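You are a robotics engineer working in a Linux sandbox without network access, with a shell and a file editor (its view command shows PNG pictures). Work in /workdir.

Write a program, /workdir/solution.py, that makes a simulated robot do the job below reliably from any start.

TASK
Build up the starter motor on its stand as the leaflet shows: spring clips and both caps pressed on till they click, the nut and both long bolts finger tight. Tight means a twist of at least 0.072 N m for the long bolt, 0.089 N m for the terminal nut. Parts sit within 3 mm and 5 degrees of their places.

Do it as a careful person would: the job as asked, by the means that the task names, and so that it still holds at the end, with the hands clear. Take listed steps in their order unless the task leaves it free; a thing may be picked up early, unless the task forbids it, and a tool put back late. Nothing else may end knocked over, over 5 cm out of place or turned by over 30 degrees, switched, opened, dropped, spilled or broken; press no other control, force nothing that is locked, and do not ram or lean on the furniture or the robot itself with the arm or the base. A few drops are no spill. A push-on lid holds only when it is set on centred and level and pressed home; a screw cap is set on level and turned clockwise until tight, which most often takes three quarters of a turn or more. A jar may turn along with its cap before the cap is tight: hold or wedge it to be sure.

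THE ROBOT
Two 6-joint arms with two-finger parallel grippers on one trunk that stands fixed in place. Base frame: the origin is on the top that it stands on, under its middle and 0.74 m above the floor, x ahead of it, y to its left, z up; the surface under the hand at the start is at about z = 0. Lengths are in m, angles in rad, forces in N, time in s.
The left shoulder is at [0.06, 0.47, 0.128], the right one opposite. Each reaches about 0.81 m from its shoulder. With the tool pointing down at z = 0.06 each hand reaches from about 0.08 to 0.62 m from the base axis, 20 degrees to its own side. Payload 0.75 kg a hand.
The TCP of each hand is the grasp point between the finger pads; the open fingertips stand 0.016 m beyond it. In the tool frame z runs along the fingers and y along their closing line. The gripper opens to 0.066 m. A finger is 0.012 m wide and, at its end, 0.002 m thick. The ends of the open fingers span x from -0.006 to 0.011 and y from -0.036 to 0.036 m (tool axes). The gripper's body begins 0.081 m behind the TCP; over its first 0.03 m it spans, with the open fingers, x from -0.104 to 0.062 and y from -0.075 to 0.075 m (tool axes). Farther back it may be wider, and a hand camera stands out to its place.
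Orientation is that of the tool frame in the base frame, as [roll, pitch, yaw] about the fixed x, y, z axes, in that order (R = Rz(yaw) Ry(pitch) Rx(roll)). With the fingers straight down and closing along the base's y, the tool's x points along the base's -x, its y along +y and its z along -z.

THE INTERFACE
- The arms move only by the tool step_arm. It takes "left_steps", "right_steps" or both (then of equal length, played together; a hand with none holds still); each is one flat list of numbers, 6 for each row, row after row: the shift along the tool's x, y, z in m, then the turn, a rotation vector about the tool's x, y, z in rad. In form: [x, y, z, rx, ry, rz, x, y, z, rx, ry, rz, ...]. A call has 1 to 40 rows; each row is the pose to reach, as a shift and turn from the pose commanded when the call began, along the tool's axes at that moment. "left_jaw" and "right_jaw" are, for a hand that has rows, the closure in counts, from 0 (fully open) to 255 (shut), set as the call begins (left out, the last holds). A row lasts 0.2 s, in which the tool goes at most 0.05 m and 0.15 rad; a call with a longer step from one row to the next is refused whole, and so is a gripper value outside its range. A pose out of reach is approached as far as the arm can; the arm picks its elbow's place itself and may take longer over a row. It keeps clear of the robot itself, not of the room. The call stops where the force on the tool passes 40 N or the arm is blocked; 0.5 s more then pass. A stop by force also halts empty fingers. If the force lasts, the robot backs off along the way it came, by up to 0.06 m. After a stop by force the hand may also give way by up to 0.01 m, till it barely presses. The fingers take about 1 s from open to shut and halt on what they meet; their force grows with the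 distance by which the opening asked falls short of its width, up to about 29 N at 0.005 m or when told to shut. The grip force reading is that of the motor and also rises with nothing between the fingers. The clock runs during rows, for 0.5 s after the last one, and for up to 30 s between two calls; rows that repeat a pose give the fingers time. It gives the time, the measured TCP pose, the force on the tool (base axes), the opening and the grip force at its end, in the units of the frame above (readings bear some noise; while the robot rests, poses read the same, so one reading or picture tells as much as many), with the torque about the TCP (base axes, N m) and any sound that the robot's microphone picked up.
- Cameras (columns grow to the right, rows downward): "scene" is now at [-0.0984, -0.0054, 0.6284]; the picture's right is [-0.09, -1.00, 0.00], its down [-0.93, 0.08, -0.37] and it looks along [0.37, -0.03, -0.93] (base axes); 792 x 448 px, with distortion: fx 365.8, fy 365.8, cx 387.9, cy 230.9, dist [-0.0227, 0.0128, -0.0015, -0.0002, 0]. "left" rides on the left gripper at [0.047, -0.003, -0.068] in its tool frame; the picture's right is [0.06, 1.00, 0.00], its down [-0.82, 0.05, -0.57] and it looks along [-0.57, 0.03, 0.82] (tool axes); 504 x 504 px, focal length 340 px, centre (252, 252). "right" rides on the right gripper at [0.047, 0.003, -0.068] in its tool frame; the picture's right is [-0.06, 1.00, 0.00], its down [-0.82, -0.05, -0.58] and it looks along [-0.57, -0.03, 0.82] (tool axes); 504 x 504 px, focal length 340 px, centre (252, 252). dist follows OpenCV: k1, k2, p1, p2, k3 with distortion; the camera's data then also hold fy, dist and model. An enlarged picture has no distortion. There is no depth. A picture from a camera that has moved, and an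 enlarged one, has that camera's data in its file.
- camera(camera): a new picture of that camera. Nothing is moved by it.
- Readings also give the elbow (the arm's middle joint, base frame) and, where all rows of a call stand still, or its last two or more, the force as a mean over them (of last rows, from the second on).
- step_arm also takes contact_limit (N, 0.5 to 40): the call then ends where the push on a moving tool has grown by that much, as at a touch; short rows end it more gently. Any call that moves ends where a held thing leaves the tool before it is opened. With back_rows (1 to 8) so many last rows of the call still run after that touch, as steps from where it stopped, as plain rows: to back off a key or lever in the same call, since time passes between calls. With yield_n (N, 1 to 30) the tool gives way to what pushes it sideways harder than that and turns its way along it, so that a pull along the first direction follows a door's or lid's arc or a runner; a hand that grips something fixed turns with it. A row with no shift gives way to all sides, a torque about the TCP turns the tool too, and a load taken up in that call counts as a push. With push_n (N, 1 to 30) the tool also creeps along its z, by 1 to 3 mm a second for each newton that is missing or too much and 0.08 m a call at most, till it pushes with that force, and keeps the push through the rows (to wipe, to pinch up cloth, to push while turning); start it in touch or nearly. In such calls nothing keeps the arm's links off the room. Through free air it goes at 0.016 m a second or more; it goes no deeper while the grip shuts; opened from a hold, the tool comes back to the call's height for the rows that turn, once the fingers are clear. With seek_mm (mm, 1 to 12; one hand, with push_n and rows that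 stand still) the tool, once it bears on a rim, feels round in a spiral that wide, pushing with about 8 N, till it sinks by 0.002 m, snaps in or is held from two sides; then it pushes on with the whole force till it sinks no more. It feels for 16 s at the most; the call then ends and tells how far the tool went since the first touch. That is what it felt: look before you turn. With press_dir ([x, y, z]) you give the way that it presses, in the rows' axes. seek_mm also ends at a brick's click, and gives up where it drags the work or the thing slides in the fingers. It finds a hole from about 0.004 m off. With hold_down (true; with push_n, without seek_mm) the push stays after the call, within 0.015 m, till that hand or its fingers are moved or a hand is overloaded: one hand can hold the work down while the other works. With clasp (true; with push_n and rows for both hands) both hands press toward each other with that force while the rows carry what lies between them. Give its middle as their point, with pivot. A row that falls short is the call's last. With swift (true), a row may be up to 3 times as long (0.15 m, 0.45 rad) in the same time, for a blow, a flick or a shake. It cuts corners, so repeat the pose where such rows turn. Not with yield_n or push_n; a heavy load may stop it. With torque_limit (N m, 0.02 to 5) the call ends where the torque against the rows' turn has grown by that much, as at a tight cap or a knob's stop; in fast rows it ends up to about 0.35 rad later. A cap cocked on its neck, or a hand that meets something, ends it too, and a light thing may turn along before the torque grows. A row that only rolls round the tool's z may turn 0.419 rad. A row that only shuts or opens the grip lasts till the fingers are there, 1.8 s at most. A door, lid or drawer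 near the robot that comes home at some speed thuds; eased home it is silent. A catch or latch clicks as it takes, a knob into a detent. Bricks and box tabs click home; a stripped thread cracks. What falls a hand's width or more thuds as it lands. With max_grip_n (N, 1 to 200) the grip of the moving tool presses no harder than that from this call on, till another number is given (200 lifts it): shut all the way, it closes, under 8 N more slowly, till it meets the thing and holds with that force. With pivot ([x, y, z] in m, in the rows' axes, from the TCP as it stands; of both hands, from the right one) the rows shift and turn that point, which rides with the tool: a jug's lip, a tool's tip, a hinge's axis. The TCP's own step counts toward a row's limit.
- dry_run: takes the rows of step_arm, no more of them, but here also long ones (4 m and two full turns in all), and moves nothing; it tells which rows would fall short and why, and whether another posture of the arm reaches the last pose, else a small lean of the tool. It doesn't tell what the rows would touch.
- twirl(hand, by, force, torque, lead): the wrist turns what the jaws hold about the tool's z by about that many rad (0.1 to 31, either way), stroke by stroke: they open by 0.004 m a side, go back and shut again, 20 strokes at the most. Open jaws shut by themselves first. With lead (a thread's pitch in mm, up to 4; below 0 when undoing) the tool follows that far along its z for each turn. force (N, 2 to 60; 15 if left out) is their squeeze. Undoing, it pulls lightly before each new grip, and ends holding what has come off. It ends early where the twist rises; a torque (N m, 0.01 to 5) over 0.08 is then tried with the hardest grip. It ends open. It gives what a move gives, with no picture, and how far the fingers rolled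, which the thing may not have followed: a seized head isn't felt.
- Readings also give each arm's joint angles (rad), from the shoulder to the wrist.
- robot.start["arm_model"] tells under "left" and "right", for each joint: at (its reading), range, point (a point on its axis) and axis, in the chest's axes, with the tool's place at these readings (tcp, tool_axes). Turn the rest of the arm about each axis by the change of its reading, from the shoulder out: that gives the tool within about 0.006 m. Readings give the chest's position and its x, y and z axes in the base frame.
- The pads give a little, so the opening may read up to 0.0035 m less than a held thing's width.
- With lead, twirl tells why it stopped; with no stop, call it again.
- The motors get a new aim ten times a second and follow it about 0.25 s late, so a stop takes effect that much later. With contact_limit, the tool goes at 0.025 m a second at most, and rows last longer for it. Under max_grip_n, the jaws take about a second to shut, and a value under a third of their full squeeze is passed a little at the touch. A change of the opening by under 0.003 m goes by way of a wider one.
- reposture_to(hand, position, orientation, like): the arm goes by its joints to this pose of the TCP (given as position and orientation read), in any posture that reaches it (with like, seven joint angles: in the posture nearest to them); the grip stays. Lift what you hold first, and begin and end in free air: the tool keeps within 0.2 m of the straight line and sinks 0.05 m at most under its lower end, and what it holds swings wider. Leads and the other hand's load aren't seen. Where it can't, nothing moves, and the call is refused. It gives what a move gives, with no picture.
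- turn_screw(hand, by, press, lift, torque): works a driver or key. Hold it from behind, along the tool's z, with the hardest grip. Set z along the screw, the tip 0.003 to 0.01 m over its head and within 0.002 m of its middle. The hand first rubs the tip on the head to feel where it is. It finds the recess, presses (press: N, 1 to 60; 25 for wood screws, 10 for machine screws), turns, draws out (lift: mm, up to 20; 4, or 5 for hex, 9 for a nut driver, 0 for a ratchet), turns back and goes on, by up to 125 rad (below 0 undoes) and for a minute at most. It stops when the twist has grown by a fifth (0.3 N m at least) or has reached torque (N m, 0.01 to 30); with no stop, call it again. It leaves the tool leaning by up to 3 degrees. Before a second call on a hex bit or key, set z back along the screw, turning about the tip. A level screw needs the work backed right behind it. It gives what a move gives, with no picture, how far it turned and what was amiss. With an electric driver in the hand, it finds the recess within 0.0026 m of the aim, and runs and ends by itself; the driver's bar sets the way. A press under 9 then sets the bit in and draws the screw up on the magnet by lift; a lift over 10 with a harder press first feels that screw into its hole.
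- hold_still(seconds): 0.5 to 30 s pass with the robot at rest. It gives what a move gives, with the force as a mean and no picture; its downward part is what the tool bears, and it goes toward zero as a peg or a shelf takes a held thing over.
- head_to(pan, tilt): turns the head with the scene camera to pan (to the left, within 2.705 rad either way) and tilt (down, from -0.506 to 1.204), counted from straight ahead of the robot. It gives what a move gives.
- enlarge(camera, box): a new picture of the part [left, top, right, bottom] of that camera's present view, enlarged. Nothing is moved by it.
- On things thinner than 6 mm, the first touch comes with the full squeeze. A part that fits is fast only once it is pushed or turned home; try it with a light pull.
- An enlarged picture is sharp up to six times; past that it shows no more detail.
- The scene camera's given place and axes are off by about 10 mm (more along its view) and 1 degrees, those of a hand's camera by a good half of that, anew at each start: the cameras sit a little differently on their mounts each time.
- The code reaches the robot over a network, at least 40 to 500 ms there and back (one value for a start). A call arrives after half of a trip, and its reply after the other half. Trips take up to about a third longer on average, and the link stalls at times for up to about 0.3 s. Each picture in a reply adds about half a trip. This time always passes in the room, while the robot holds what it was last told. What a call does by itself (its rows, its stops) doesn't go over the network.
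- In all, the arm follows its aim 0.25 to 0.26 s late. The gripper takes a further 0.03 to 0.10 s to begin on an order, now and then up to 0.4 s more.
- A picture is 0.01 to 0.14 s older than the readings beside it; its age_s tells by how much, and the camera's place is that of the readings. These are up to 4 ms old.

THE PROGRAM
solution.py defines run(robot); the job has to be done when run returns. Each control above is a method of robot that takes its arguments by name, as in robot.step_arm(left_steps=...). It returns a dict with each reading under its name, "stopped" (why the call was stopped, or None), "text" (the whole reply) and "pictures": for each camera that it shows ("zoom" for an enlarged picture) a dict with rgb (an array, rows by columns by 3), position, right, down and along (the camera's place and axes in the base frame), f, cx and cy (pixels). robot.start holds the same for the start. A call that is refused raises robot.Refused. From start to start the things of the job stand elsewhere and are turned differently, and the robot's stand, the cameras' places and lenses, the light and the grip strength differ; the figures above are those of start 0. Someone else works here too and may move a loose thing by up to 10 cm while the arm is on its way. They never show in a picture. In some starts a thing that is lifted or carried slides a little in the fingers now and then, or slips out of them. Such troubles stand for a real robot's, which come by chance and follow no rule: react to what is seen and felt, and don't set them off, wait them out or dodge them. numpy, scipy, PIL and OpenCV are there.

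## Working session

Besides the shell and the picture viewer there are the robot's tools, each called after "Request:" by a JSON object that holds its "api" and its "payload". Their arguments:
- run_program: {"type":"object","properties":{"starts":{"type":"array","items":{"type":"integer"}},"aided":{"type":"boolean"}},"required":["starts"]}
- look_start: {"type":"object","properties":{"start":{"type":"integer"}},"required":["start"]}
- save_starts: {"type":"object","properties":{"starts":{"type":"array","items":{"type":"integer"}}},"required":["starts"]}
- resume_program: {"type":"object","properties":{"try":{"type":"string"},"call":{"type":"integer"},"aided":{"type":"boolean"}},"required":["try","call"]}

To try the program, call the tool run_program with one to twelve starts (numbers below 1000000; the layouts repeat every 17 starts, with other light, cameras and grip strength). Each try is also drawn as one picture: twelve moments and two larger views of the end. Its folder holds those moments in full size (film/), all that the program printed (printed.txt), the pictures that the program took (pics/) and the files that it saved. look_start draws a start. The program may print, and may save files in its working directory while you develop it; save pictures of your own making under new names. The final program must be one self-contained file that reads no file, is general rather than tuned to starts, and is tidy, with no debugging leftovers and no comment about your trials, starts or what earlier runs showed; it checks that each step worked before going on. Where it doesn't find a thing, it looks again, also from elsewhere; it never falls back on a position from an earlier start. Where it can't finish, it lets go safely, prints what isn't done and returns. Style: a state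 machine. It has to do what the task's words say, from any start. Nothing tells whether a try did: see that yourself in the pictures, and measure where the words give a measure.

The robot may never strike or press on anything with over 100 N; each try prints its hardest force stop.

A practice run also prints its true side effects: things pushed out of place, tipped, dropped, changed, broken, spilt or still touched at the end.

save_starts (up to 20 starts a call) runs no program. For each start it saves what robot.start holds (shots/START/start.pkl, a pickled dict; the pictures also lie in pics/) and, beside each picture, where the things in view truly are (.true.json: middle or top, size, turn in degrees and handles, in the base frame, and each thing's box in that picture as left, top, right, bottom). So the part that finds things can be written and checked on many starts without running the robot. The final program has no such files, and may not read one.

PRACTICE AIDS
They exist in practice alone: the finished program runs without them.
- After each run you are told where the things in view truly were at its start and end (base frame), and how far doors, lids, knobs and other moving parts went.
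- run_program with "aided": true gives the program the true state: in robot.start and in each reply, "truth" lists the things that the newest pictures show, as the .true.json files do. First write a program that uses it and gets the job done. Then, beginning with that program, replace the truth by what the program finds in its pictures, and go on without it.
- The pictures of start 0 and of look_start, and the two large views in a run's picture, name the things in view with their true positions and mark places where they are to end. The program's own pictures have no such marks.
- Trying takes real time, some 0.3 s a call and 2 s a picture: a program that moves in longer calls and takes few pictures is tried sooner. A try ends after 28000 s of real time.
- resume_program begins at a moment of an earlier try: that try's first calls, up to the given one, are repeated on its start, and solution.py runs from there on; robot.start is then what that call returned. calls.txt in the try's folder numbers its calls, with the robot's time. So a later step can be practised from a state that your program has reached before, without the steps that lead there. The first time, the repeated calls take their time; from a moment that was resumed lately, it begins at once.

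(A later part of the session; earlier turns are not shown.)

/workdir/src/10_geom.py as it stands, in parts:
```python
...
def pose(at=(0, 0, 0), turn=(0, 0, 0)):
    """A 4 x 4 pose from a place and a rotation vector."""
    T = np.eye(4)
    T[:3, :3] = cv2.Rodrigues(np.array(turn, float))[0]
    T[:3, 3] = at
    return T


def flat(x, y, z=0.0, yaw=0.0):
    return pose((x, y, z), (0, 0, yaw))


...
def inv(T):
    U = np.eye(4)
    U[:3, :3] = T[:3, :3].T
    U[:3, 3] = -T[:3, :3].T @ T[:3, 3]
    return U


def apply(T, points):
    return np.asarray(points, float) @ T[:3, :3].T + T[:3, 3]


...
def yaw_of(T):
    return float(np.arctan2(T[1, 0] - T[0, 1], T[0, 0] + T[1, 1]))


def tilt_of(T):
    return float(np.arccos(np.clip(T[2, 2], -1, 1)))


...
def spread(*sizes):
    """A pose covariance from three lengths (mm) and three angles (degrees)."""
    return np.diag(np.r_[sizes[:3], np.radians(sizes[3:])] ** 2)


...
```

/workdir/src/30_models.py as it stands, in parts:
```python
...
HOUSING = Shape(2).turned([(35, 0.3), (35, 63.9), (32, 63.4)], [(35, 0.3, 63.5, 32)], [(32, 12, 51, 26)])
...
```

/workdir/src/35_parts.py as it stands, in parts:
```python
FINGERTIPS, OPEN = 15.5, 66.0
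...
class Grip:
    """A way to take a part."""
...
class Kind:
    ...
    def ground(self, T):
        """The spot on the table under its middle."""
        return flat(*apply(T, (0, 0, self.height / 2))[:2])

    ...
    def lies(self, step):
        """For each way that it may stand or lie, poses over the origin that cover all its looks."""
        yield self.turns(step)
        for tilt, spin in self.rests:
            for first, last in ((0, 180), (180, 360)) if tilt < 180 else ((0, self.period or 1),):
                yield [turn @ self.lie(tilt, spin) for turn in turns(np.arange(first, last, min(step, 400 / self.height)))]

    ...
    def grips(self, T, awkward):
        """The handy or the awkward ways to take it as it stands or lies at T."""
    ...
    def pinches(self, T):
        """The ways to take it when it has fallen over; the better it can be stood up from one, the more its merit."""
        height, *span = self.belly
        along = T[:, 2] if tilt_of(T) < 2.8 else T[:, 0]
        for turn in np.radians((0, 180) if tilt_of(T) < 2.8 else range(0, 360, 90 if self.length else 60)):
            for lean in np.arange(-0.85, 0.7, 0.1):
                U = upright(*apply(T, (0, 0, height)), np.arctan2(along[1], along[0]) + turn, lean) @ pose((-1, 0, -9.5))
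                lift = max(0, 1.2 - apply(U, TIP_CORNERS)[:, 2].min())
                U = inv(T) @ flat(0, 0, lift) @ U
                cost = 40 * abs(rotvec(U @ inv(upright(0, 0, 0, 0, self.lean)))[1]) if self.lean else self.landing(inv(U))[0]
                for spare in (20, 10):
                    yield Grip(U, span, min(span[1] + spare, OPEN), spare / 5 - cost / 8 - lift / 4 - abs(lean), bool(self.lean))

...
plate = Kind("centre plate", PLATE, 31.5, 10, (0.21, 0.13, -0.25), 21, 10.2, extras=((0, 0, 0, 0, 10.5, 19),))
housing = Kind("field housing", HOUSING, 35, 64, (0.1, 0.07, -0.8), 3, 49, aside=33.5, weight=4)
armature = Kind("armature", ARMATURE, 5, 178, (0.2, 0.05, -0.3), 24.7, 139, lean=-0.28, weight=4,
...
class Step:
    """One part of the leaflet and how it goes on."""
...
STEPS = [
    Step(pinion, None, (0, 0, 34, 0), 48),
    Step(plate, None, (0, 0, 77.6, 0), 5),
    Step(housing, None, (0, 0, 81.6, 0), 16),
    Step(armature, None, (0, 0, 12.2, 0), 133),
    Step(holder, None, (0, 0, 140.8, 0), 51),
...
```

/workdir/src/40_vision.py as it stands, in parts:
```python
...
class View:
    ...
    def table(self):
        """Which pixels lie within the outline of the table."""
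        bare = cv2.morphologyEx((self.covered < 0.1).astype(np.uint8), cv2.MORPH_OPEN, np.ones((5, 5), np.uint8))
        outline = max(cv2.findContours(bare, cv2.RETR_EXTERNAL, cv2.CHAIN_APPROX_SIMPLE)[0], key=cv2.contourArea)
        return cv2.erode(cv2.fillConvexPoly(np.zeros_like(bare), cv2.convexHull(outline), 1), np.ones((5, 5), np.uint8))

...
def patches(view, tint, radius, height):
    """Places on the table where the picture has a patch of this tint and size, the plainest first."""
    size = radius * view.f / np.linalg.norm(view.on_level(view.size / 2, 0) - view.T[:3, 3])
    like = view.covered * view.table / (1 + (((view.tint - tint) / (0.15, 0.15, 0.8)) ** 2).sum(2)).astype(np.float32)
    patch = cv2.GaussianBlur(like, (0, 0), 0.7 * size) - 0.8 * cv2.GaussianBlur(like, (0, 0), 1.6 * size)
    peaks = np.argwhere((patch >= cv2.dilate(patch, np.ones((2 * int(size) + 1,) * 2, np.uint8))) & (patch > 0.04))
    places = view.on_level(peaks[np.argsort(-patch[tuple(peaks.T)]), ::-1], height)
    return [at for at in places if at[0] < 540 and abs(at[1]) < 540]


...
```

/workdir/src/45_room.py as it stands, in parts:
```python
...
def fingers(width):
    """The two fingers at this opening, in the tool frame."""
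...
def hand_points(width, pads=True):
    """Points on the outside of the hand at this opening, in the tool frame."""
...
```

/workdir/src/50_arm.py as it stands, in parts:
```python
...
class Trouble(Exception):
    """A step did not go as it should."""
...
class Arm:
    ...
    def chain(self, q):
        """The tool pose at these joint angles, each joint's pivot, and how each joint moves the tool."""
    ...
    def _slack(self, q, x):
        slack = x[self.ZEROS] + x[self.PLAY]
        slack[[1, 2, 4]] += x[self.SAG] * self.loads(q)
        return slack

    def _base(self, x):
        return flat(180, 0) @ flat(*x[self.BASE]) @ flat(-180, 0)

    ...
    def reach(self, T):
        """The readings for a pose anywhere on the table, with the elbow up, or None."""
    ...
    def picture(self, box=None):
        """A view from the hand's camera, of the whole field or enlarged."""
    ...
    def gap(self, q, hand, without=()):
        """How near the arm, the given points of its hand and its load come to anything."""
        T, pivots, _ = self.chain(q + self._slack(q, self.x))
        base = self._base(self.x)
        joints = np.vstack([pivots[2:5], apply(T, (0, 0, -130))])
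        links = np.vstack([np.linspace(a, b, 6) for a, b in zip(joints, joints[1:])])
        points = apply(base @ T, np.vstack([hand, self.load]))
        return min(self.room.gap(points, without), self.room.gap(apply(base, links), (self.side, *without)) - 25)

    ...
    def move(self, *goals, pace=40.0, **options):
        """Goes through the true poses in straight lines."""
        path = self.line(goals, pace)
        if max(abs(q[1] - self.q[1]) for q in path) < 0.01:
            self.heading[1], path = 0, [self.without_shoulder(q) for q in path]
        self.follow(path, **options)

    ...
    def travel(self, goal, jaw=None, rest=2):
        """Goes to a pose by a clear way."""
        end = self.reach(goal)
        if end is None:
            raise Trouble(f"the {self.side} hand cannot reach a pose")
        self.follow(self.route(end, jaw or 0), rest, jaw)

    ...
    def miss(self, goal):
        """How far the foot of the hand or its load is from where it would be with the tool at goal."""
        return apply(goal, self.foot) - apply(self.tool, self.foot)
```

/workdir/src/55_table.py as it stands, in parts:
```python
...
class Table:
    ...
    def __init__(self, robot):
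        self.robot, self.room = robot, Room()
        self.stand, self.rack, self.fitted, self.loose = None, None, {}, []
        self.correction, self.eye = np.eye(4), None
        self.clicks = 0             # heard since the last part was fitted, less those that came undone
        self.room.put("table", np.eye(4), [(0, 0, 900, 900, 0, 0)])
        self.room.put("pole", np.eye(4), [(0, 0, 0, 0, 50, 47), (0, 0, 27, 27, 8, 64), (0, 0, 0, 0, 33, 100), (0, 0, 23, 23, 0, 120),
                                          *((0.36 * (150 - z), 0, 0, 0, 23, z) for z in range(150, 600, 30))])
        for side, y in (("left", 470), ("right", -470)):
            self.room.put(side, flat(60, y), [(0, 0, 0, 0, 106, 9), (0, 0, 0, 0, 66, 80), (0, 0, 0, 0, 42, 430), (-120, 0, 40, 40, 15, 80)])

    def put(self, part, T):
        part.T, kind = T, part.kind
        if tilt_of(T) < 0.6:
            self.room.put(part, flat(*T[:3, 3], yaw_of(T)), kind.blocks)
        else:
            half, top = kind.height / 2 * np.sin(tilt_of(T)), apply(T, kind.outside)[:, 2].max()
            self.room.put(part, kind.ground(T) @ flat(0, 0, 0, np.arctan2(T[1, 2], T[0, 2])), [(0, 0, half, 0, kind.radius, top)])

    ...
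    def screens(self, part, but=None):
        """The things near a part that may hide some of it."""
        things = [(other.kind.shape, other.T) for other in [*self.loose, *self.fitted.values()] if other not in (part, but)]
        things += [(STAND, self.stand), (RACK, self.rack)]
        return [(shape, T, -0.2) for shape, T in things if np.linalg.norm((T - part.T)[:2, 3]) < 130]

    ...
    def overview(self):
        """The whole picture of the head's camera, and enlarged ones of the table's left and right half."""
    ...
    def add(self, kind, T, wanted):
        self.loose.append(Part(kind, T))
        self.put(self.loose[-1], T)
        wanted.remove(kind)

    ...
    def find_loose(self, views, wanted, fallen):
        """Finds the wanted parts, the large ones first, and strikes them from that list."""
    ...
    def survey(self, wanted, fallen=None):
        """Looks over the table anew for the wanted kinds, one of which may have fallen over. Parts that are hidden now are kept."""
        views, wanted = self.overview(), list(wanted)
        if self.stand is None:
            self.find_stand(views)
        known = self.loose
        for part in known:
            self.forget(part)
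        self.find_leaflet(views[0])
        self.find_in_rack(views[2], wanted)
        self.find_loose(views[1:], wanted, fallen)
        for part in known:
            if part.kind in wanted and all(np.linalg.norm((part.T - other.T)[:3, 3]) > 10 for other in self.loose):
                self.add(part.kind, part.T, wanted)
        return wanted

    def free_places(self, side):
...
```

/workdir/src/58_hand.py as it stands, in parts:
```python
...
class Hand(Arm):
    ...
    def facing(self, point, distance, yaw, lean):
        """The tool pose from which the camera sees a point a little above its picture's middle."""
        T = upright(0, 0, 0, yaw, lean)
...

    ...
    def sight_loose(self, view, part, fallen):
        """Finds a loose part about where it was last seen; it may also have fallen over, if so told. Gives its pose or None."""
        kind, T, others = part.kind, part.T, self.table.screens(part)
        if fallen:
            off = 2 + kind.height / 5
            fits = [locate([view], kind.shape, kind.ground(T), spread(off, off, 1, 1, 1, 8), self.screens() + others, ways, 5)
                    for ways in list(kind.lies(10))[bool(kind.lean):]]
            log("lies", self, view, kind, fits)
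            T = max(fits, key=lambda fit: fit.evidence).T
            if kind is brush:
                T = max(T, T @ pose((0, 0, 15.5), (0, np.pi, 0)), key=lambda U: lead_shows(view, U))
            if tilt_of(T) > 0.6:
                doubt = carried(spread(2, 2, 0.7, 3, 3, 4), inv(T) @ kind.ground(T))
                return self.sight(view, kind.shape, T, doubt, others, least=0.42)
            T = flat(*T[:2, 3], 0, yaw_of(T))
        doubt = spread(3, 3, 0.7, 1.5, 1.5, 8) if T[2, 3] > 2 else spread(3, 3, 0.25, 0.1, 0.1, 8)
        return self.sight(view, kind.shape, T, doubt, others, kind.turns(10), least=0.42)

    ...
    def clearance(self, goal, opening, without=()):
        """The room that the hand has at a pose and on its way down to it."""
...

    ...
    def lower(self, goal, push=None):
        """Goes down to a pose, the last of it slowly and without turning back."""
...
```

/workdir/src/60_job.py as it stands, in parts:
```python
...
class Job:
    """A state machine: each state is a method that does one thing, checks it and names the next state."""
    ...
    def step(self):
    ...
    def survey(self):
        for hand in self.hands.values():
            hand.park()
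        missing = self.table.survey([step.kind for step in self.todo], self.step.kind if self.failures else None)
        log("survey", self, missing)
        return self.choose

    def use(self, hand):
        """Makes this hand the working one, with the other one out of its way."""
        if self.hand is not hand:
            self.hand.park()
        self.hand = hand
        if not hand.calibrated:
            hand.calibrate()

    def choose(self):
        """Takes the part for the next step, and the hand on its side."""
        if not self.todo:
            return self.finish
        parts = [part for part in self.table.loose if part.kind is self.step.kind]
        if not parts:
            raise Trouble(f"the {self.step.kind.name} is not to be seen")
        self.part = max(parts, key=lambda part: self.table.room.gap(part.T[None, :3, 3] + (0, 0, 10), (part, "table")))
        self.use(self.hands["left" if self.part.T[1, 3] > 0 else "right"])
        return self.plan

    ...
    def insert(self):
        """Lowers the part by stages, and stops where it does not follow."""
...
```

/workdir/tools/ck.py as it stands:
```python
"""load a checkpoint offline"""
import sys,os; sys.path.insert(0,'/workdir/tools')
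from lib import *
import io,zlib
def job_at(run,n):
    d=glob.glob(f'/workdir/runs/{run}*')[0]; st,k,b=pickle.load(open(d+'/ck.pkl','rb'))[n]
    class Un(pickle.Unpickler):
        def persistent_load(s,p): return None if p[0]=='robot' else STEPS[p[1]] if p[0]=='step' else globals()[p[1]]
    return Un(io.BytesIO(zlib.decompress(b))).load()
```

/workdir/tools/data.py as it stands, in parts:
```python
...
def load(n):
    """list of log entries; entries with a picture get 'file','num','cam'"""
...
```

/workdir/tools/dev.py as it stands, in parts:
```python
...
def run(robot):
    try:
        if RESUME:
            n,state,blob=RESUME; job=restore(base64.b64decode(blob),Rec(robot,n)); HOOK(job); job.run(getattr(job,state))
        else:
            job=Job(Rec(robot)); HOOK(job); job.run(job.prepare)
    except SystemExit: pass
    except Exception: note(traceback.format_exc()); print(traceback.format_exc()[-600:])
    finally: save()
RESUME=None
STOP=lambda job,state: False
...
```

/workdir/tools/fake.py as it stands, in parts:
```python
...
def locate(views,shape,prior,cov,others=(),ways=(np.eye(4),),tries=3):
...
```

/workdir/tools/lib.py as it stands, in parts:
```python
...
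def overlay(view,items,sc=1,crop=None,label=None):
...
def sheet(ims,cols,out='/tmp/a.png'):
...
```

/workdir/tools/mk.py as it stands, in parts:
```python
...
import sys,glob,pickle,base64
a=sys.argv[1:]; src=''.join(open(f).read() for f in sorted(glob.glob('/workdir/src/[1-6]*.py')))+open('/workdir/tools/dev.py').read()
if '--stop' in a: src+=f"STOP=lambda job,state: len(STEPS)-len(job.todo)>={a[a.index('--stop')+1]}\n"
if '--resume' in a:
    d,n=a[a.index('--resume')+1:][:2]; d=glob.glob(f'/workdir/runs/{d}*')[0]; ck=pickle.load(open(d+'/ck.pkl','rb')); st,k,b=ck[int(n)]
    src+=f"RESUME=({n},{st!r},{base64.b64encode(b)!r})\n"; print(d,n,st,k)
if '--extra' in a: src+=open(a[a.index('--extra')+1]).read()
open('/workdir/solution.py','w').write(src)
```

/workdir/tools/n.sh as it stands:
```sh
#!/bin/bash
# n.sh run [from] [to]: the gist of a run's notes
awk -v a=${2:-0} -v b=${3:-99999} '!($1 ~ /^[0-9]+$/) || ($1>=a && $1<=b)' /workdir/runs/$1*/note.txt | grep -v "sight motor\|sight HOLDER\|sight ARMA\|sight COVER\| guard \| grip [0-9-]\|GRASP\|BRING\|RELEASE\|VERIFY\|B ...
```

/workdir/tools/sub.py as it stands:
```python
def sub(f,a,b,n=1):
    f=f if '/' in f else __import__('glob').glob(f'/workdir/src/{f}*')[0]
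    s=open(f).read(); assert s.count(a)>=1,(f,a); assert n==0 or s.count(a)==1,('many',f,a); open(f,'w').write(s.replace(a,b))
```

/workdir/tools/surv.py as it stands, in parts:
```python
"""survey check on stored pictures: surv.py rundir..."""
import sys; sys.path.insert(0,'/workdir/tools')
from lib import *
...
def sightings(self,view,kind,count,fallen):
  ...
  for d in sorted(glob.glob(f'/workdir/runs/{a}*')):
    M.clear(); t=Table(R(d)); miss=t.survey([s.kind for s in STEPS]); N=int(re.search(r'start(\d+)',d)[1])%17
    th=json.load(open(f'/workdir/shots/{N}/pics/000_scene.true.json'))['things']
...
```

View /tmp/a.png

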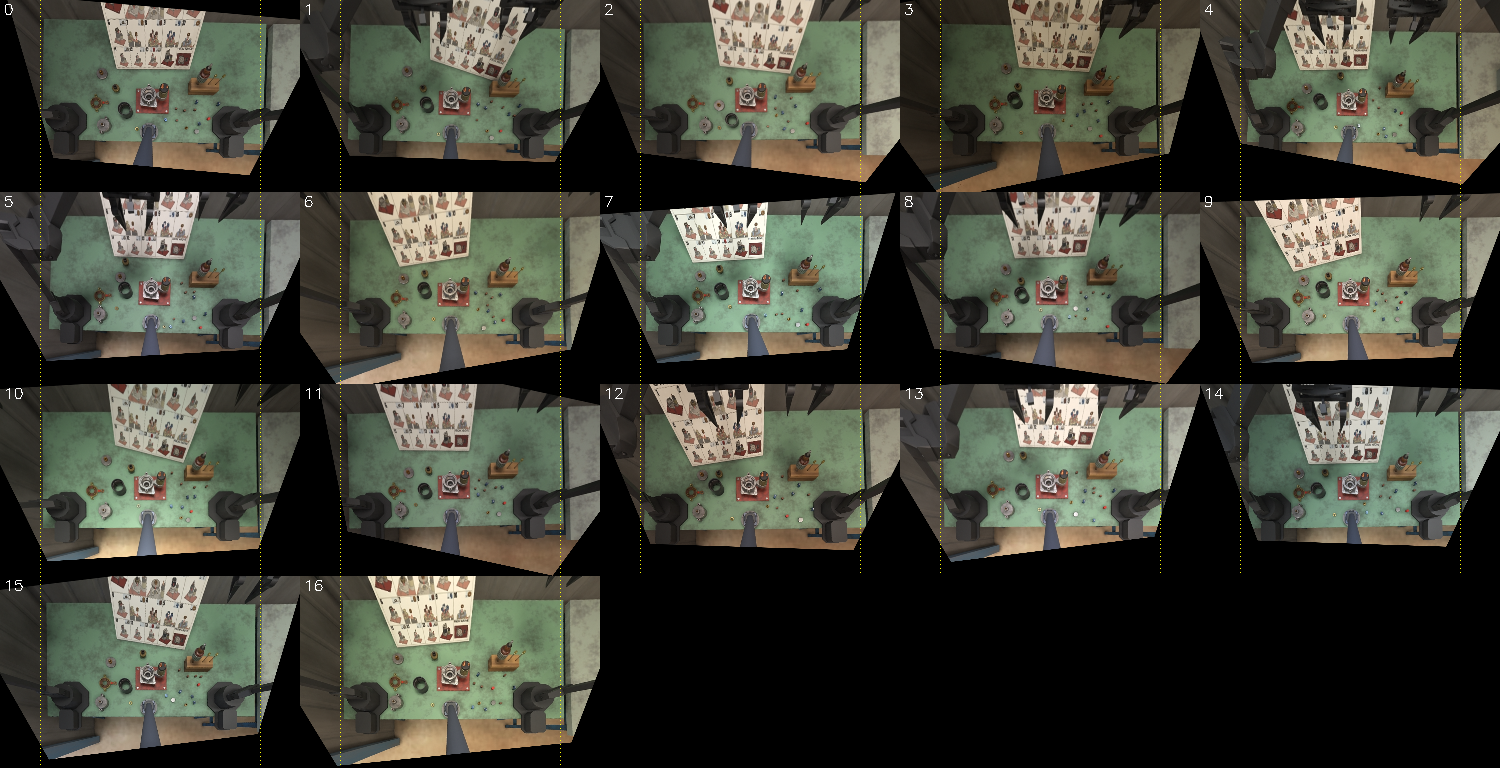

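```bash
cd /workdir && cat > /tmp/e5.py <<'EOF'
import sys; sys.path.insert(0,'/workdir/tools')
from sub import sub
sub('35','''(0.1, 0.07, -0.8), 3, 49, aside=33.5, weight=4)''','''(0.1, 0.07, -0.8), 9.8, 28, aside=30.5, weight=4,
               rests=((90, 0),), belly=(56, 3, 9))''')
sub('35','''@ pose((-1, 0, -9.5))''','''@ pose((-1, self.aside, -9.5))''')
sub('35','''    Step(housing, None, (0, 0, 81.6, 0), 16),''','''    Step(housing, None, (0, 0, 81.6, 0), 16, (-60, 0, 60)),''')
sub('55','''        self.room.put("pole"''','''        self.room.put("wall", np.eye(4), [(0, 850, 900, 200, 0, 900)])
        self.room.put("pole"''')
sub('50','''        T, pivots, _ = self.chain(q + self._slack(q, self.x))
        base = self._base(self.x)
        joints = np.vstack([pivots[2:5], apply(T, (0, 0, -130))])
''','''        T, pivots, J = self.chain(q + self._slack(q, self.x))
        base, heel = self._base(self.x), pivots[2] - 0.2 * np.cross(J[3:, 1], pivots[2] - pivots[1])
        joints = np.vstack([heel, pivots[2:5], apply(T, (0, 0, -130))])
''')
sub('60','''        missing = self.table.survey([step.kind for step in self.todo], self.step.kind if self.failures else None)
        log("survey", self, missing)
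        return self.choose
''','''        self.table.survey([step.kind for step in self.todo], self.step.kind if self.failures else None)
        log("survey", self, [part.kind for part in self.table.loose if tilt_of(part.T) > 0.6])
        return self.choose

    def search(self):
        """Looks for the next part with the hands' cameras, where the head's does not show it."""
        kind = self.step.kind
        for hand in sorted(self.hands.values(), key=lambda hand: hand is not self.hand):
            self.use(hand)
            for x, y, yaw in ((170, 220, 1.2), (20, 150, 2.0), (20, 300, 2.0), (330, 100, 1.2), (330, 330, 0.4)):
                goal = hand.facing(np.array([x, hand.sign * y, 0]), 330, self.failures % 3 * 0.3 - hand.sign * yaw, 0.3)
                q, wanted = hand.reach(goal), [kind]
                if q is not None and hand.gap(q, hand_points(OPEN)) > 12:
                    hand.travel(goal, OPEN)
                    self.table.find_loose([hand.picture()], wanted, kind)
                    if not wanted:
                        return self.choose
        raise Trouble(f"the {kind.name} is not to be seen")
''')
sub('60','''        if not parts:
            raise Trouble(f"the {self.step.kind.name} is not to be seen")
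''','''        if not parts:
            self.failures += 1
            return self.survey if self.failures < 2 else self.finish if self.spent else self.search
''')
sub('55','''                self.add(part.kind, part.T, wanted)
        return wanted
''','''                self.add(part.kind, part.T, wanted)
''')
sub('/workdir/tools/surv.py','miss=t.survey([s.kind for s in STEPS]);','t.survey([s.kind for s in STEPS]); miss=[s.kind for s in STEPS]; [miss.remove(p.kind) for p in t.loose];')
EOF
python /tmp/e5.py
cat > /tmp/t6.py <<'EOF'
import sys; sys.path.insert(0,'/workdir/tools')
from ck import *
log=lambda *a:None
r='025_start33'; d='/workdir/runs/'+r; L=load(d); pics=[pic(e) for e in L if 'file' in e and e['cam']=='scene'][-3:]
class R:
    k=0
    def camera(s,camera,name='scene'): s.k+=1; return dict(pictures={name:pics[(s.k-1)%3]})
    def enlarge(s,camera,box): return s.camera(camera,'zoom')
job=job_at(r,252); t=job.table; t.robot=R()
t.survey([s.kind for s in job.todo],housing); print([(p.kind.name,p.kind.ground(p.T)[:2,3],tilt_of(p.T)) for p in t.loose if p.kind is housing])
V=t.overview(); print([(round(m,2),k.ground(T)[:2,3],round(tilt_of(T),2)) for m,k,T in t.sightings(V[1],housing,1,True)])
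P=[p for p in t.loose if p.kind is housing]
sheet([overlay(V[1],[(HOUSING,P[0].T if P else flat(220,227))],1,400)],1)
h=job.hands['left']; q=np.array([0.927,-0.764,2.737,0.771,0.672,-1.168]); T,piv,J=h.chain(q); print(piv[2],piv[2]-0.2*np.cross(J[3:,1],piv[2]-piv[1]))
if P:
    G=sorted(housing.grips(P[0].T,False),key=lambda g:-g.merit)
    for g in G[:12:2]: print(round(g.merit,1),np.degrees(np.pi-tilt_of(P[0].T@g.T)).round(),np.degrees(np.pi-tilt_of(g.T)).round(),g.T[:3,3],round(h.clearance(P[0].T@g.T,g.opening,(P[0],)),1))
EOF
python /tmp/t6.py
```

```text
[('field housing', array([219.2496, 227.5514]), 1.5512642469467601)]
[(np.float64(1.0), array([445.7514, 532.4534]), 1.58)]
[-38.676  601.8323 385.9195] [-69.6253 643.0752 353.0052]
3.3 37.0 52.0 [-6.8032 30.5056 62.68  ] 14.8
3.1 49.0 40.0 [ -6.9185 -30.4943  62.6131] 14.3
2.1 37.0 52.0 [ -8.0949 -30.4933  61.1118] 14.3
1.2 43.0 46.0 [ -7.5443 -30.4938  61.8919] 14.3
0.2 32.0 57.0 [-7.436  30.5062 61.9649] 14.7
-1.4 26.0 63.0 [-7.9942 30.5066 61.1902] 14.7
```

View /tmp/a.png

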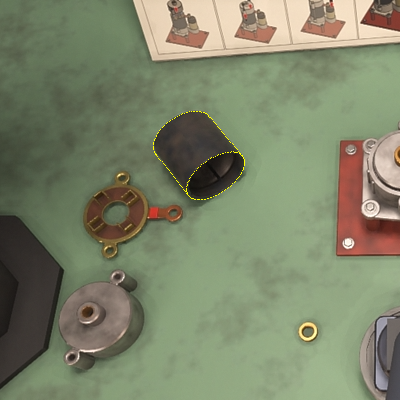

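```bash
cd /workdir && cat > /tmp/e6.py <<'EOF'
import sys; sys.path.insert(0,'/workdir/tools')
from sub import sub
sub('55','(0, 850, 900, 200, 0, 900)','(0, 856, 900, 200, 0, 900)')
sub('40','if at[0] < 540 and abs(at[1]) < 540]','if np.hypot(*at[:2]) < 570]')
sub('/workdir/tools/mk.py','''if '--resume' in a:
    d,n=a[a.index('--resume')+1:][:2]; d=glob.glob(f'/workdir/runs/{d}*')[0]; ck=pickle.load(open(d+'/ck.pkl','rb')); st,k,b=ck[int(n)]
    src+=f"RESUME=({n},{st!r},{base64.b64encode(b)!r})\\n"; print(d,n,st,k)''','''for i in [i for i,x in enumerate(a) if x=='--resume']:
    d,n=a[i+1:][:2]; d=glob.glob(f'/workdir/runs/{d}*')[0]; ck=pickle.load(open(d+'/ck.pkl','rb')); st,k,b=ck[int(n)]
    e=[e for e in pickle.load(open(d+'/log.pkl','rb')) if e['n']<=int(n) and 'left_position' in e['reply']][-1]['reply']
    src+=f"RESUME.append(({n},{st!r},{base64.b64encode(b)!r},{list(e['left_position'])+list(e['right_position'])}))\\n"; print(d,n,st,k)''')
sub('/workdir/tools/dev.py','''            n,state,blob=RESUME; job''','''            here=robot.start if 'left_position' in robot.start else robot.hold_still(seconds=0.5); off=here is not robot.start
            n,state,blob,_=min(RESUME,key=lambda r:np.linalg.norm(np.r_[here['left_position'],here['right_position']]-r[3])); n+=off; job''')
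sub('/workdir/tools/dev.py','RESUME=None','RESUME=[]')
EOF
python /tmp/e6.py
cat > tools/x_tipr.py <<'EOF'

_book=Job.book
def book(self):
    k=self.step.kind; _book(self)
    if self.todo and self.step.kind in (nut,brush,clip,red_cap):
        self.failures=1
        if self.step.kind is not k: return self.survey
    return self.choose
Job.book=book
def HOOK(job): job.table.room.put("wall", np.eye(4), [(0, 856, 900, 200, 0, 900)]); job.failures=1
EOF
grep -n "CHOOSE field" runs/025_start30/note.txt | head -1; python - <<'EOF'
import pickle
for r,lo,hi in(('18',215,224),('30',210,232),('33',240,254)):
    print(r,[(n,v[0]) for n,v in pickle.load(open(f'/workdir/runs/025_start{r}/ck.pkl','rb')).items() if lo<=n<=hi])
EOF
sed -n '221,223p' runs/025_start18/calls.txt | cut -c1-100
```

```text
172:218 [506s] CHOOSE field housing
18 [(215, 'align'), (216, 'insert'), (218, 'release'), (221, 'verify'), (222, 'plan'), (223, 'approach')]
30 [(210, 'bring'), (211, 'align'), (212, 'insert'), (214, 'release'), (217, 'verify'), (218, 'plan'), (219, 'approach'), (221, 'grasp'), (225, 'recover'), (229, 'survey')]
33 [(240, 'inspect'), (244, 'survey'), (248, 'recover'), (252, 'survey')]
221 422.5 s step_arm
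222 422.6 s camera
223 426.2 s dry_run
```

```bash
cd /workdir && python tools/mk.py --resume 025_start18 222 --resume 025_start30 218 --resume 025_start33 252 --extra tools/x_tipr.py
```

```text
/workdir/runs/025_start18 222 plan 2
/workdir/runs/025_start30 218 plan 2
/workdir/runs/025_start33 252 survey 2
```

Request:
{"api": "resume_program", "payload": {"try": "025_start33", "call": 252, "aided": true}}

```text
start 33: the program ran to its end; ended at 683 s after 113 calls; force stops 3, the hardest at 46 N; side effects: none; picture: runs/026_start33/film.png
truly, at the start (base frame, m): drive pinion middle [0.306, 0.091, 0.022], turned -109.0 degrees; round centre plate middle [0.3, 0.305, 0.01], turned -95.0 degrees; field housing middle [0.135, 0.164, 0.032], turned -104.0 degrees; small armature middle [0.26, -0.253, 0.093], turned -90.0 degrees; strapped brush holder middle [0.165, 0.302, 0.008], turned -90.0 degrees; thrust collar middle [0.033, 0.105, 0.004], turned -77.0 degrees; eared end cover middle [0.045, 0.311, 0.023], turned -111.0 degrees; copper brush middle [0.155, -0.135, 0.008], turned -93.0 degrees; copper brush middle [0.136, -0.179, 0.008], turned -124.0 degrees; copper brush middle [0.201, -0.314, 0.008], turned -61.0 degrees; copper brush middle [0.039, -0.289, 0.008], turned -102.0 degrees; spring clip middle [0.017, -0.126, 0.012], turned -101.0 degrees; spring clip middle [0.004, -0.2, 0.012], turned -67.0 degrees; spring clip middle [0.206, -0.159, 0.012], turned -125.0 degrees; spring clip middle [0.128, -0.367, 0.012], turned -98.0 degrees; long bolt middle [0.26, -0.31, 0.063], turned -90.0 degrees
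truly, at the end (base frame, m): round centre plate middle [0.186, 0.004, 0.088], turned -158.0 degrees; field housing middle [0.298, 0.207, 0.034], turned -18.0 degrees; small armature middle [0.26, -0.253, 0.093], turned -90.0 degrees; strapped brush holder middle [0.165, 0.303, 0.008], turned -90.0 degrees; thrust collar middle [0.033, 0.105, 0.004], turned -77.0 degrees; eared end cover middle [0.045, 0.311, 0.023], turned -111.0 degrees; copper brush middle [0.155, -0.135, 0.008], turned -93.0 degrees; copper brush middle [0.15, -0.177, 0.006], turned -150.0 degrees; copper brush middle [0.192, -0.238, 0.004], turned 65.0 degrees; copper brush middle [0.039, -0.289, 0.008], turned -102.0 degrees; spring clip middle [0.221, -0.162, 0.008], turned 120.0 degrees; spring clip middle [0.004, -0.2, 0.012], turned -67.0 degrees; spring clip middle [0.186, -0.305, 0.006], turned -30.0 degrees; spring clip middle [0.128, -0.367, 0.012], turned -98.0 degrees; long bolt middle [0.26, -0.31, 0.063], turned -90.0 degrees; long bolt middle [0.26, -0.35, 0.063], turned -90.0 degrees
Trouble: the fingers missed the field housing.
Trouble: the fingers missed the field housing.
Trouble: the left arm stopped short: stopped in row 4 (left hand): the force on the tool passed its limit at 46 N (the readings are from after the stop); the commanded pose is now the measured one.
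Trouble: the left arm stopped short: stopped in row 4 (left hand): the force on the tool passed its limit at 40 N (the readings are from after the stop); the commanded pose is now the measured one.
Trouble: the left arm stopped short: stopped in row 4 (left hand): the force on the tool passed its limit at 40 N (the readings are from after the stop); the commanded pose is now the measured one.
Not done: field housing, armature, brush holder, terminal nut, brush, brush, brush, brush, spring clip, spring clip, spring clip, spring clip, thrust collar, end cover, long bolt, long bolt, red cap, grey cap
```

```bash
cd /workdir && tools/n.sh 026 | cut -c1-330 | head -70
```

```text
252 [456s] SURVEY
256 survey ['field housing', 'spring clip', 'spring clip'] | [458s] CHOOSE field housing | [458s] PLAN
257 grips 6.7 left 43.0 29 False
259 lies 1/55:0.17x112 90/29:0.82x197 90/-151:0.86x164 | sight HOUSING 0.82 197 [0. 0. -0. -0. -0. -0.] | part [1.2 -1.7 3.5 -0.1 1.1 0. ] [17.9 215.9 33.8] 29 TRUE housing [42.5 232. ] z[-7, 76] yaw -61.0 tilt 90
262 lowered [-2.1 0.8 -1.2]
263 grasped 0.0 | trouble the fingers missed the field housing | [479s] RECOVER
267 [482s] SURVEY
271 survey ['field housing', 'spring clip', 'spring clip'] | [487s] CHOOSE field housing | [487s] PLAN
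272 grips 6.7 left 43.0 29 False
274 lies 0/-13:0.17x60 90/51:0.78x205 90/-129:0.82x172 | sight HOUSING 0.78 205 [0. -0. -0. -0. -0. 0.] | part [-0.2 -3.5 2.7 -0.3 1.1 0. ] [15.2 213.9 34.1] 51 TRUE housing [31.5 239. ] z[-14, 83] yaw -39.0 tilt 90
277 lowered [0.3 -0.8 -0.2]
278 grasped 0.0 | trouble the fingers missed the field housing | [508s] RECOVER
282 [511s] SURVEY
286 survey ['field housing', 'spring clip', 'spring clip'] | [516s] CHOOSE field housing | [516s] PLAN
287 grips 6.7 left 43.0 29 False
289 lies 2/171:0.16x163 90/72:0.74x208 90/-108:0.83x172 | sight HOUSING 0.83 172 [0. -0. 0. 0. -0. 0.] | part [-0.1 -3.4 65.7 -56.4 -169.5 0. ] [25.8 274.2 34.2] 109 TRUE housing [12.5 243. ] z[-14, 83] yaw -18.0 tilt 90 | [531s] PLAN
290 grips 6.6 left 43.0 29 False
293 lies 2/-79:0.12x173 90/72:0.76x175 90/-108:0.72x206 | sight HOUSING 0.72 206 [0. -0. -0. -0. -0. -0.] | part [3.5 6. 5. -0.2 -0.8 0. ] [17.7 271.7 33.4] 109 TRUE housing [9.5 244. ] z[-13, 82] yaw -18.0 tilt 90 | [543s] PLAN
294 grips 6.6 left 43.0 29 False
296 lies 1/-38:0.22x100 90/74:0.46x141 90/-108:0.73x170 | sight HOUSING 0.73 171 [0. 0. -0. -0. -0. -0.1] | part [-5.4 -6.9 0. 0.2 0. 0. ] [26. 268.9 33.3] 109 TRUE housing [18.5 241. ] z[-14, 85] yaw -18.0 tilt 90 | [547s] PLAN
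297 grips 6.6 left 43.0 29 False
299 lies 2/5:0.24x66 92/70:0.49x127 90/-109:0.62x150 | sight HOUSING 0.71 153 [-0.8 -1.6 -0.5 -1.4 0.7 0.6] | part [-8.4 -11.1 -0.2 -0.1 -0. 0. ] [39.3 264.9 33.2] 109 TRUE housing [31.5 237. ] z[-11, 81] yaw -18.0 tilt 90 | [551s] PLAN
300 grips 6.6 left 43.0 29 False
302 lies 1/140:0.26x80 89/72:0.73x137 90/-108:0.56x148 | sight HOUSING 0.72 137 [0. -0. 0. -0. 0. -0.] | part [-9.5 -12.6 64.8 84.3 158.8 0. ] [34.2 198.4 32.9] 91 TRUE housing [45.5 232. ] z[-1, 71] yaw -18.0 tilt 90 | [555s] PLAN
303 grips 6.8 left 37.2 29 False
305 lies 1/169:0.12x185 91/71:0.74x128 89/-109:0.76x122 | sight HOUSING 0.77 121 [-0.1 -0.1 -0.1 -0. -0.1 2.1] | part [-6.6 -12.6 67. -133.5 -118.4 -0. ] [68.3 257.7 35.6] 149 TRUE housing [57.5 228. ] z[-10, 80] yaw -18.0 tilt 90 | [563s] PLAN
306 grips 6.7 left 43.0 29 False
308 lies 2/143:0.20x191 90/74:0.49x143 90/-108:0.67x167 | sight HOUSING 0.67 167 [0. -0. -0. -0. -0. -0.] | part [-9.9 0.1 2. -0.9 -0.9 -0. ] [76.8 252.6 33.4] 150 TRUE housing [68.5 224. ] z[-14, 84] yaw -18.0 tilt 90 | [571s] PLAN
309 grips 6.6 left 43.0 29 False
311 lies 0/135:0.20x116 90/72:0.76x174 90/-108:0.57x211 | sight HOUSING 0.76 175 [-0. 0. 0. 0. 0. 0.] | part [0.5 0.4 64.2 168.1 63.8 -0. ] [56.3 191.7 32.8] 133 TRUE housing [67.5 225. ] z[-14, 84] yaw -18.0 tilt 90 | [576s] PLAN
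312 grips 6.8 left 37.2 29 False
314 lies 1/150:0.15x191 90/72:0.73x129 89/-108:0.75x122 | sight HOUSING 0.76 128 [-1.3 0.5 0.5 0.1 0.4 2.6] | part [-15.1 -3.1 3. 1.2 0.1 0. ] [71.2 190. 37.6] 132 TRUE housing [79.5 221. ] z[-13, 83] yaw -18.0 tilt 90 | [583s] PLAN
315 grips 6.7 left 37.2 29 False
317 lies 1/136:0.14x216 90/72:0.73x158 90/-108:0.79x137 | sight HOUSING 0.85 140 [-0.8 -0.3 -0.4 0. -0.7 -2.3] | part [-0. 0.9 64.8 173. -48.1 0. ] [91.4 251.6 37.6] -138 TRUE housing [79.5 221. ] z[-13, 83] yaw -18.0 tilt 90 | [588s] PLAN
318 grips 6.6 left 43.0 29 False
320 sight HOUSING 0.48 209 [6.8 -0.8 0.4 -1.1 2.8 -1.5] | part [6.7 -0.7 0.2 -1.1 2.8 0. ] [87.6 252.5 32.2] -138 TRUE housing [77.5 221. ] z[-14, 83] yaw -18.0 tilt 90 | [595s] PLAN
321 grips 6.6 left 48.7 29 False
323 lies 1/26:0.16x118 90/72:0.78x151 90/-108:0.75x184 | sight HOUSING 0.75 184 [0. -0. -0. -0. -0. -0.] | part [-0.7 -0. 3.2 0.7 -2.2 -0. ] [86.9 249.4 32.6] -138 TRUE housing [78.5 221. ] z[-14, 83] yaw -18.0 tilt 90
324 STOPPED step_arm stopped in row 4 (left hand): the force on the tool passed its limit at 46 N (the readings are from after the stop); the commande
325 trouble the left arm stopped short: stopped in row 4 (left hand): the force on the tool passed its limit at 46 N (the readings are from after the  | [602s] RECOVER
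329 [606s] SURVEY
333 survey ['field housing', 'spring clip', 'spring clip'] | [610s] CHOOSE field housing | [610s] PLAN
334 grips 6.8 left 37.2 29 False
336 lies 1/163:0.14x208 90/75:0.75x154 90/-104:0.80x137 | sight HOUSING 0.85 137 [-0.8 -0.3 -0.3 -0.1 -0.4 -2.3] | part [-3. -1.7 64.2 -94.2 -152.2 -0. ] [90.6 251.5 36.7] 139 TRUE housing [81.5 220. ] z[-14, 83] yaw -15.0 tilt 90 | [627s] PLAN
337 grips 6.6 left 43.0 29 False
339 lies 1/-136:0.14x124 90/76:0.79x174 90/-104:0.78x207 | sight HOUSING 0.78 207 [0. -0. -0. -0. -0. 0.] | part [2.9 5.1 2.9 -0.4 -0.2 0. ] [85.2 250. 33.4] 139 TRUE housing [77.5 221. ] z[-14, 84] yaw -15.0 tilt 90 | [634s] PLAN
340 grips 4.8 left 37.2 29 False
342 lies 2/91:0.22x125 91/75:0.56x143 90/-102:0.36x167 | sight HOUSING 0.58 137 [2.5 -0.5 -2.7 -1. -3.1 0.1] | part [-15.2 -7.3 65.6 110.8 140. 0. ] [85.2 182.2 32.9] 89 TRUE housing [93.5 217. ] z[-7, 77] yaw -15.0 tilt 90 | [638s] PLAN
343 grips 6.8 left 37.2 29 False
345 lies 1/-109:0.13x202 90/75:0.77x152 91/-105:0.79x135 | sight HOUSING 0.76 152 [-0.2 0. 0.2 -0. -0.2 -3.6] | part [-2.7 -1. 4.6 1. 0.9 -0. ] [87.8 186.2 35.5] 89 TRUE housing [94.5 217. ] z[-7, 76] yaw -15.0 tilt 90
346 STOPPED step_arm stopped in row 4 (left hand): the force on the tool passed its limit at 40 N (the readings are from after the stop); the commande
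347 trouble the left arm stopped short: stopped in row 4 (left hand): the force on the tool passed its limit at 40 N (the readings are from after the  | [648s] RECOVER
351 [652s] SURVEY
355 survey ['field housing', 'spring clip', 'spring clip'] | [656s] CHOOSE field housing | [656s] PLAN
356 grips 6.8 left 37.2 29 False
358 lies 1/133:0.13x205 90/73:0.72x153 90/-107:0.77x136 | sight HOUSING 0.76 154 [-1.4 0.3 0.3 -0. 0.7 3.6] | part [-3.4 -0.8 0.3 0.5 1. -0. ] [96.4 180.1 36.2] 73 TRUE housing [103.5 210. ] z[-7, 76] yaw -17.0 tilt 90
359 STOPPED step_arm stopped in row 4 (left hand): the force on the tool passed its limit at 40 N (the readings are from after the stop); the commande
360 trouble the left arm stopped short: stopped in row 4 (left hand): the force on the tool passed its limit at 40 N (the readings are from after the  | [676s] RECOVER
364 [679s] FINISH
```

```bash
cd /workdir && cat > /tmp/e7.py <<'EOF'
import sys; sys.path.insert(0,'/workdir/tools')
from sub import sub
sub('35','''    final: bool                 # whether the part can be fitted in this grip, or has to be set down and taken anew
''','''    final: bool                 # whether the part can be fitted in this grip, or has to be set down and taken anew
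    endwise: bool = False       # whether the fingers have to come along their own length, and not from straight above
''')
sub('35','''                    yield Grip(U, span, min(span[1] + spare, OPEN), spare / 5 - cost / 8 - lift / 4 - abs(lean), bool(self.lean))''',
'''                    merit = spare / 5 - cost / 8 - lift / 4 - abs(lean)
                    yield Grip(U, span, min(span[1] + spare, OPEN), merit, bool(self.lean), bool(self.aside))''')
sub('35','''        spin = yaw_of(inv(T) @ other)
''','''        if self is housing and T[:3, 2] @ other[:3, 2] < 0:
            T = self.reversed(T)
        spin = yaw_of(inv(T) @ other)
''')
sub('35','''    def like(self''','''    def reversed(self, T):
        return T @ pose((0, 0, self.height - 0.3), (0, np.pi, 0))

    def like(self''')
sub('58','max(T, T @ pose((0, 0, 15.5), (0, np.pi, 0)), key','max(T, kind.reversed(T), key')
sub('50','''class Arm:''','''def short_of(goal, distance, endwise=False):
    """The tool pose so far above the goal, or so far back along the fingers."""
    return goal @ pose((0, 0, -distance)) if endwise else flat(0, 0, distance) @ goal


class Arm:''')
sub('58','''    def lower(self, goal, push=None):''','''    def lower(self, goal, push=None, endwise=False):''')
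sub('58','''self.move(flat(0, 0, rise) @ goal, pace=pace)''','''self.move(short_of(goal, rise, endwise), pace=pace)''')
sub('60','''        hand.travel(flat(0, 0, max(40, standing * (kind.height - kind.tips + 10))) @ part.T @ self.grip.T, self.grip.opening)
''','''        distance = max(40, kind.height - kind.tips + 10) if standing else 50
        hand.travel(short_of(part.T @ self.grip.T, distance, self.grip.endwise), self.grip.opening)
''')
sub('60','hand.lower(part.T @ grip.T, push=0)','hand.lower(part.T @ grip.T, 0, grip.endwise)')
EOF
python /tmp/e7.py; python tools/mk.py --resume 025_start33 252 --stop 3 --extra tools/x_tipr.py
```

```text
/workdir/runs/025_start33 252 survey 2
```

Request:
{"api": "resume_program", "payload": {"try": "025_start33", "call": 252, "aided": true}}

```text
start 33: the program ran to its end; ended at 534 s after 46 calls; force stops 0; side effects: none; picture: runs/027_start33/film.png
truly, at the start (base frame, m): drive pinion middle [0.306, 0.091, 0.022], turned -109.0 degrees; round centre plate middle [0.3, 0.305, 0.01], turned -95.0 degrees; field housing middle [0.135, 0.164, 0.032], turned -104.0 degrees; small armature middle [0.26, -0.253, 0.093], turned -90.0 degrees; strapped brush holder middle [0.165, 0.302, 0.008], turned -90.0 degrees; thrust collar middle [0.033, 0.105, 0.004], turned -77.0 degrees; eared end cover middle [0.045, 0.311, 0.023], turned -111.0 degrees; copper brush middle [0.155, -0.135, 0.008], turned -93.0 degrees; copper brush middle [0.136, -0.179, 0.008], turned -124.0 degrees; copper brush middle [0.201, -0.314, 0.008], turned -61.0 degrees; copper brush middle [0.039, -0.289, 0.008], turned -102.0 degrees; spring clip middle [0.017, -0.126, 0.012], turned -101.0 degrees; spring clip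 middle [0.004, -0.2, 0.012], turned -67.0 degrees; spring clip middle [0.206, -0.159, 0.012], turned -125.0 degrees; spring clip middle [0.128, -0.367, 0.012], turned -98.0 degrees; long bolt middle [0.26, -0.31, 0.063], turned -90.0 degrees
truly, at the end (base frame, m): drive pinion middle [0.185, 0.005, 0.056], turned 23.0 degrees; round centre plate middle [0.186, 0.004, 0.088], turned -158.0 degrees; field housing middle [0.186, 0.005, 0.114], turned 159.0 degrees; small armature middle [0.26, -0.253, 0.093], turned -90.0 degrees; strapped brush holder middle [0.165, 0.302, 0.008], turned -90.0 degrees; thrust collar middle [0.033, 0.105, 0.004], turned -77.0 degrees; eared end cover middle [0.045, 0.311, 0.023], turned -111.0 degrees; copper brush middle [0.155, -0.135, 0.008], turned -93.0 degrees; copper brush middle [0.15, -0.177, 0.006], turned -150.0 degrees; copper brush middle [0.192, -0.238, 0.004], turned 65.0 degrees; copper brush middle [0.039, -0.289, 0.008], turned -102.0 degrees; spring clip middle [0.221, -0.162, 0.008], turned 120.0 degrees; spring clip middle [0.004, -0.2, 0.012], turned -67.0 degrees; spring clip middle [0.186, -0.305, 0.006], turned -30.0 degrees; spring clip middle [0.128, -0.367, 0.012], turned -98.0 degrees; long bolt middle [0.26, -0.31, 0.063], turned -90.0 degrees
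```

```bash
cd /workdir; tools/n.sh 027 | cut -c1-300 | head -50
```

```text
252 [456s] SURVEY
256 survey ['field housing', 'spring clip', 'spring clip'] | [458s] CHOOSE field housing | [458s] PLAN
257 grips 6.7 left 43.0 29 False
259 lies 0/130:0.30x171 91/28:0.45x225 90/-151:0.87x167 | sight HOUSING 0.87 167 [0. 0. 0. 0. -0. 0.] | part [0.2 -2.8 4.1 -0.1 1.2 -0. ] [19.1 215.2 34.8] 29 TRUE housing [43.5 231. ] z[-7, 77] yaw -61.0 tilt 90
262 lowered [-0.2 0.4 -0.1]
263 grasped 4.2
264 [480s] SET_DOWN
265 landing [78.8 197.2 62.2] 45.8 0.9
269 lowered [-2.7 4.7 -4.2]
273 [499s] PLAN
274 grips 13.5 left 0.0 30 True
276 lies 0/-141:0.61x250 90/147:0.21x220 90/-124:0.26x155 | sight HOUSING 0.62 249 [-0. -0. 0.1 0.1 -0.1 -0. ] | part [10.6 -2. 0. 0. -0. -0. ] [-74.9 200.8 0. ] -31 TRUE housing [-74.5 201. ] z[0, 64] yaw 159.0 tilt 0 | [507s] PLAN
277 grips 13.5 left 0.0 30 True
279 lies 2/-99:0.40x251 89/149:0.29x106 91/-30:0.32x105 | sight HOUSING 0.62 251 [-0.1 -0.3 -0. 0. -0. -0.1] | part [-0. 0.3 -0. -0. 0. 0. ] [-74.8 201.1 -0. ] -31 TRUE housing [-74.5 201. ] z[0, 64] yaw 159.0 tilt 0
282 lowered [-0.1 1.2 -1.5]
283 grasped 9.1
285 held HOUSING 0.6 176 [-0.7 0.7 0. 0. -0.3 -0.3] | hold 1.2 [-0.7 0.7 0. 0. -0.3 -0.3]
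287 held HOUSING 0.69 175 [-0. 0.5 -0.2 0.4 -0.2 -0.1] | hold 2.5 [-0.7 1.1 -0.2 0.4 -0.5 -0.4] | align [0.7 0.2 -3. ] [-0.1 -0.1 0. ]
290 entry [0.9 0. -0.6]
291 stage 11.5 [0.6 -0.2 -0. ]
292 stage 5.8 [0.2 0.2 -1.1]
293 stage 0.0 [0.1 0.9 -2.8]
294 pushed 0.0 [-0.7 -0.6 0.2]
298 sight HOUSING 0.75 247 [0.2 1.2 -0.8 0. -0.1 0. ] | verify felt [0.7 0.4 -0.2 -0.3 -0.5 -30. ] seen [0.7 0.8 -0.9 -0. -0. -30. ] TRUE housing [0.5 0. ] z[82, 146] yaw 159.0 tilt 0 | [533s] CHOOSE armature
```

```bash
cd /workdir && cat > /tmp/e8.py <<'EOF'
import sys; sys.path.insert(0,'/workdir/tools')
from sub import sub
sub('58','''            fits = [locate([view], kind.shape, kind.ground(T), spread(off, off, 1, 1, 1, 8), self.screens() + others, ways, 5)
                    for ways in list(kind.lies(10))[bool(kind.lean):]]
''','''            guesses = [(off, ways) for ways in list(kind.lies(10))[bool(kind.lean):]] + [(2.5, [inv(kind.ground(T)) @ T])]
            fits = [locate([view], kind.shape, kind.ground(T), spread(off, off, 1, 1, 1, 8), self.screens() + others, ways, 5)
                    for off, ways in guesses]
''')
EOF
python /tmp/e8.py; python tools/mk.py --extra tools/x_tip.py
```

```text
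(no output)
```

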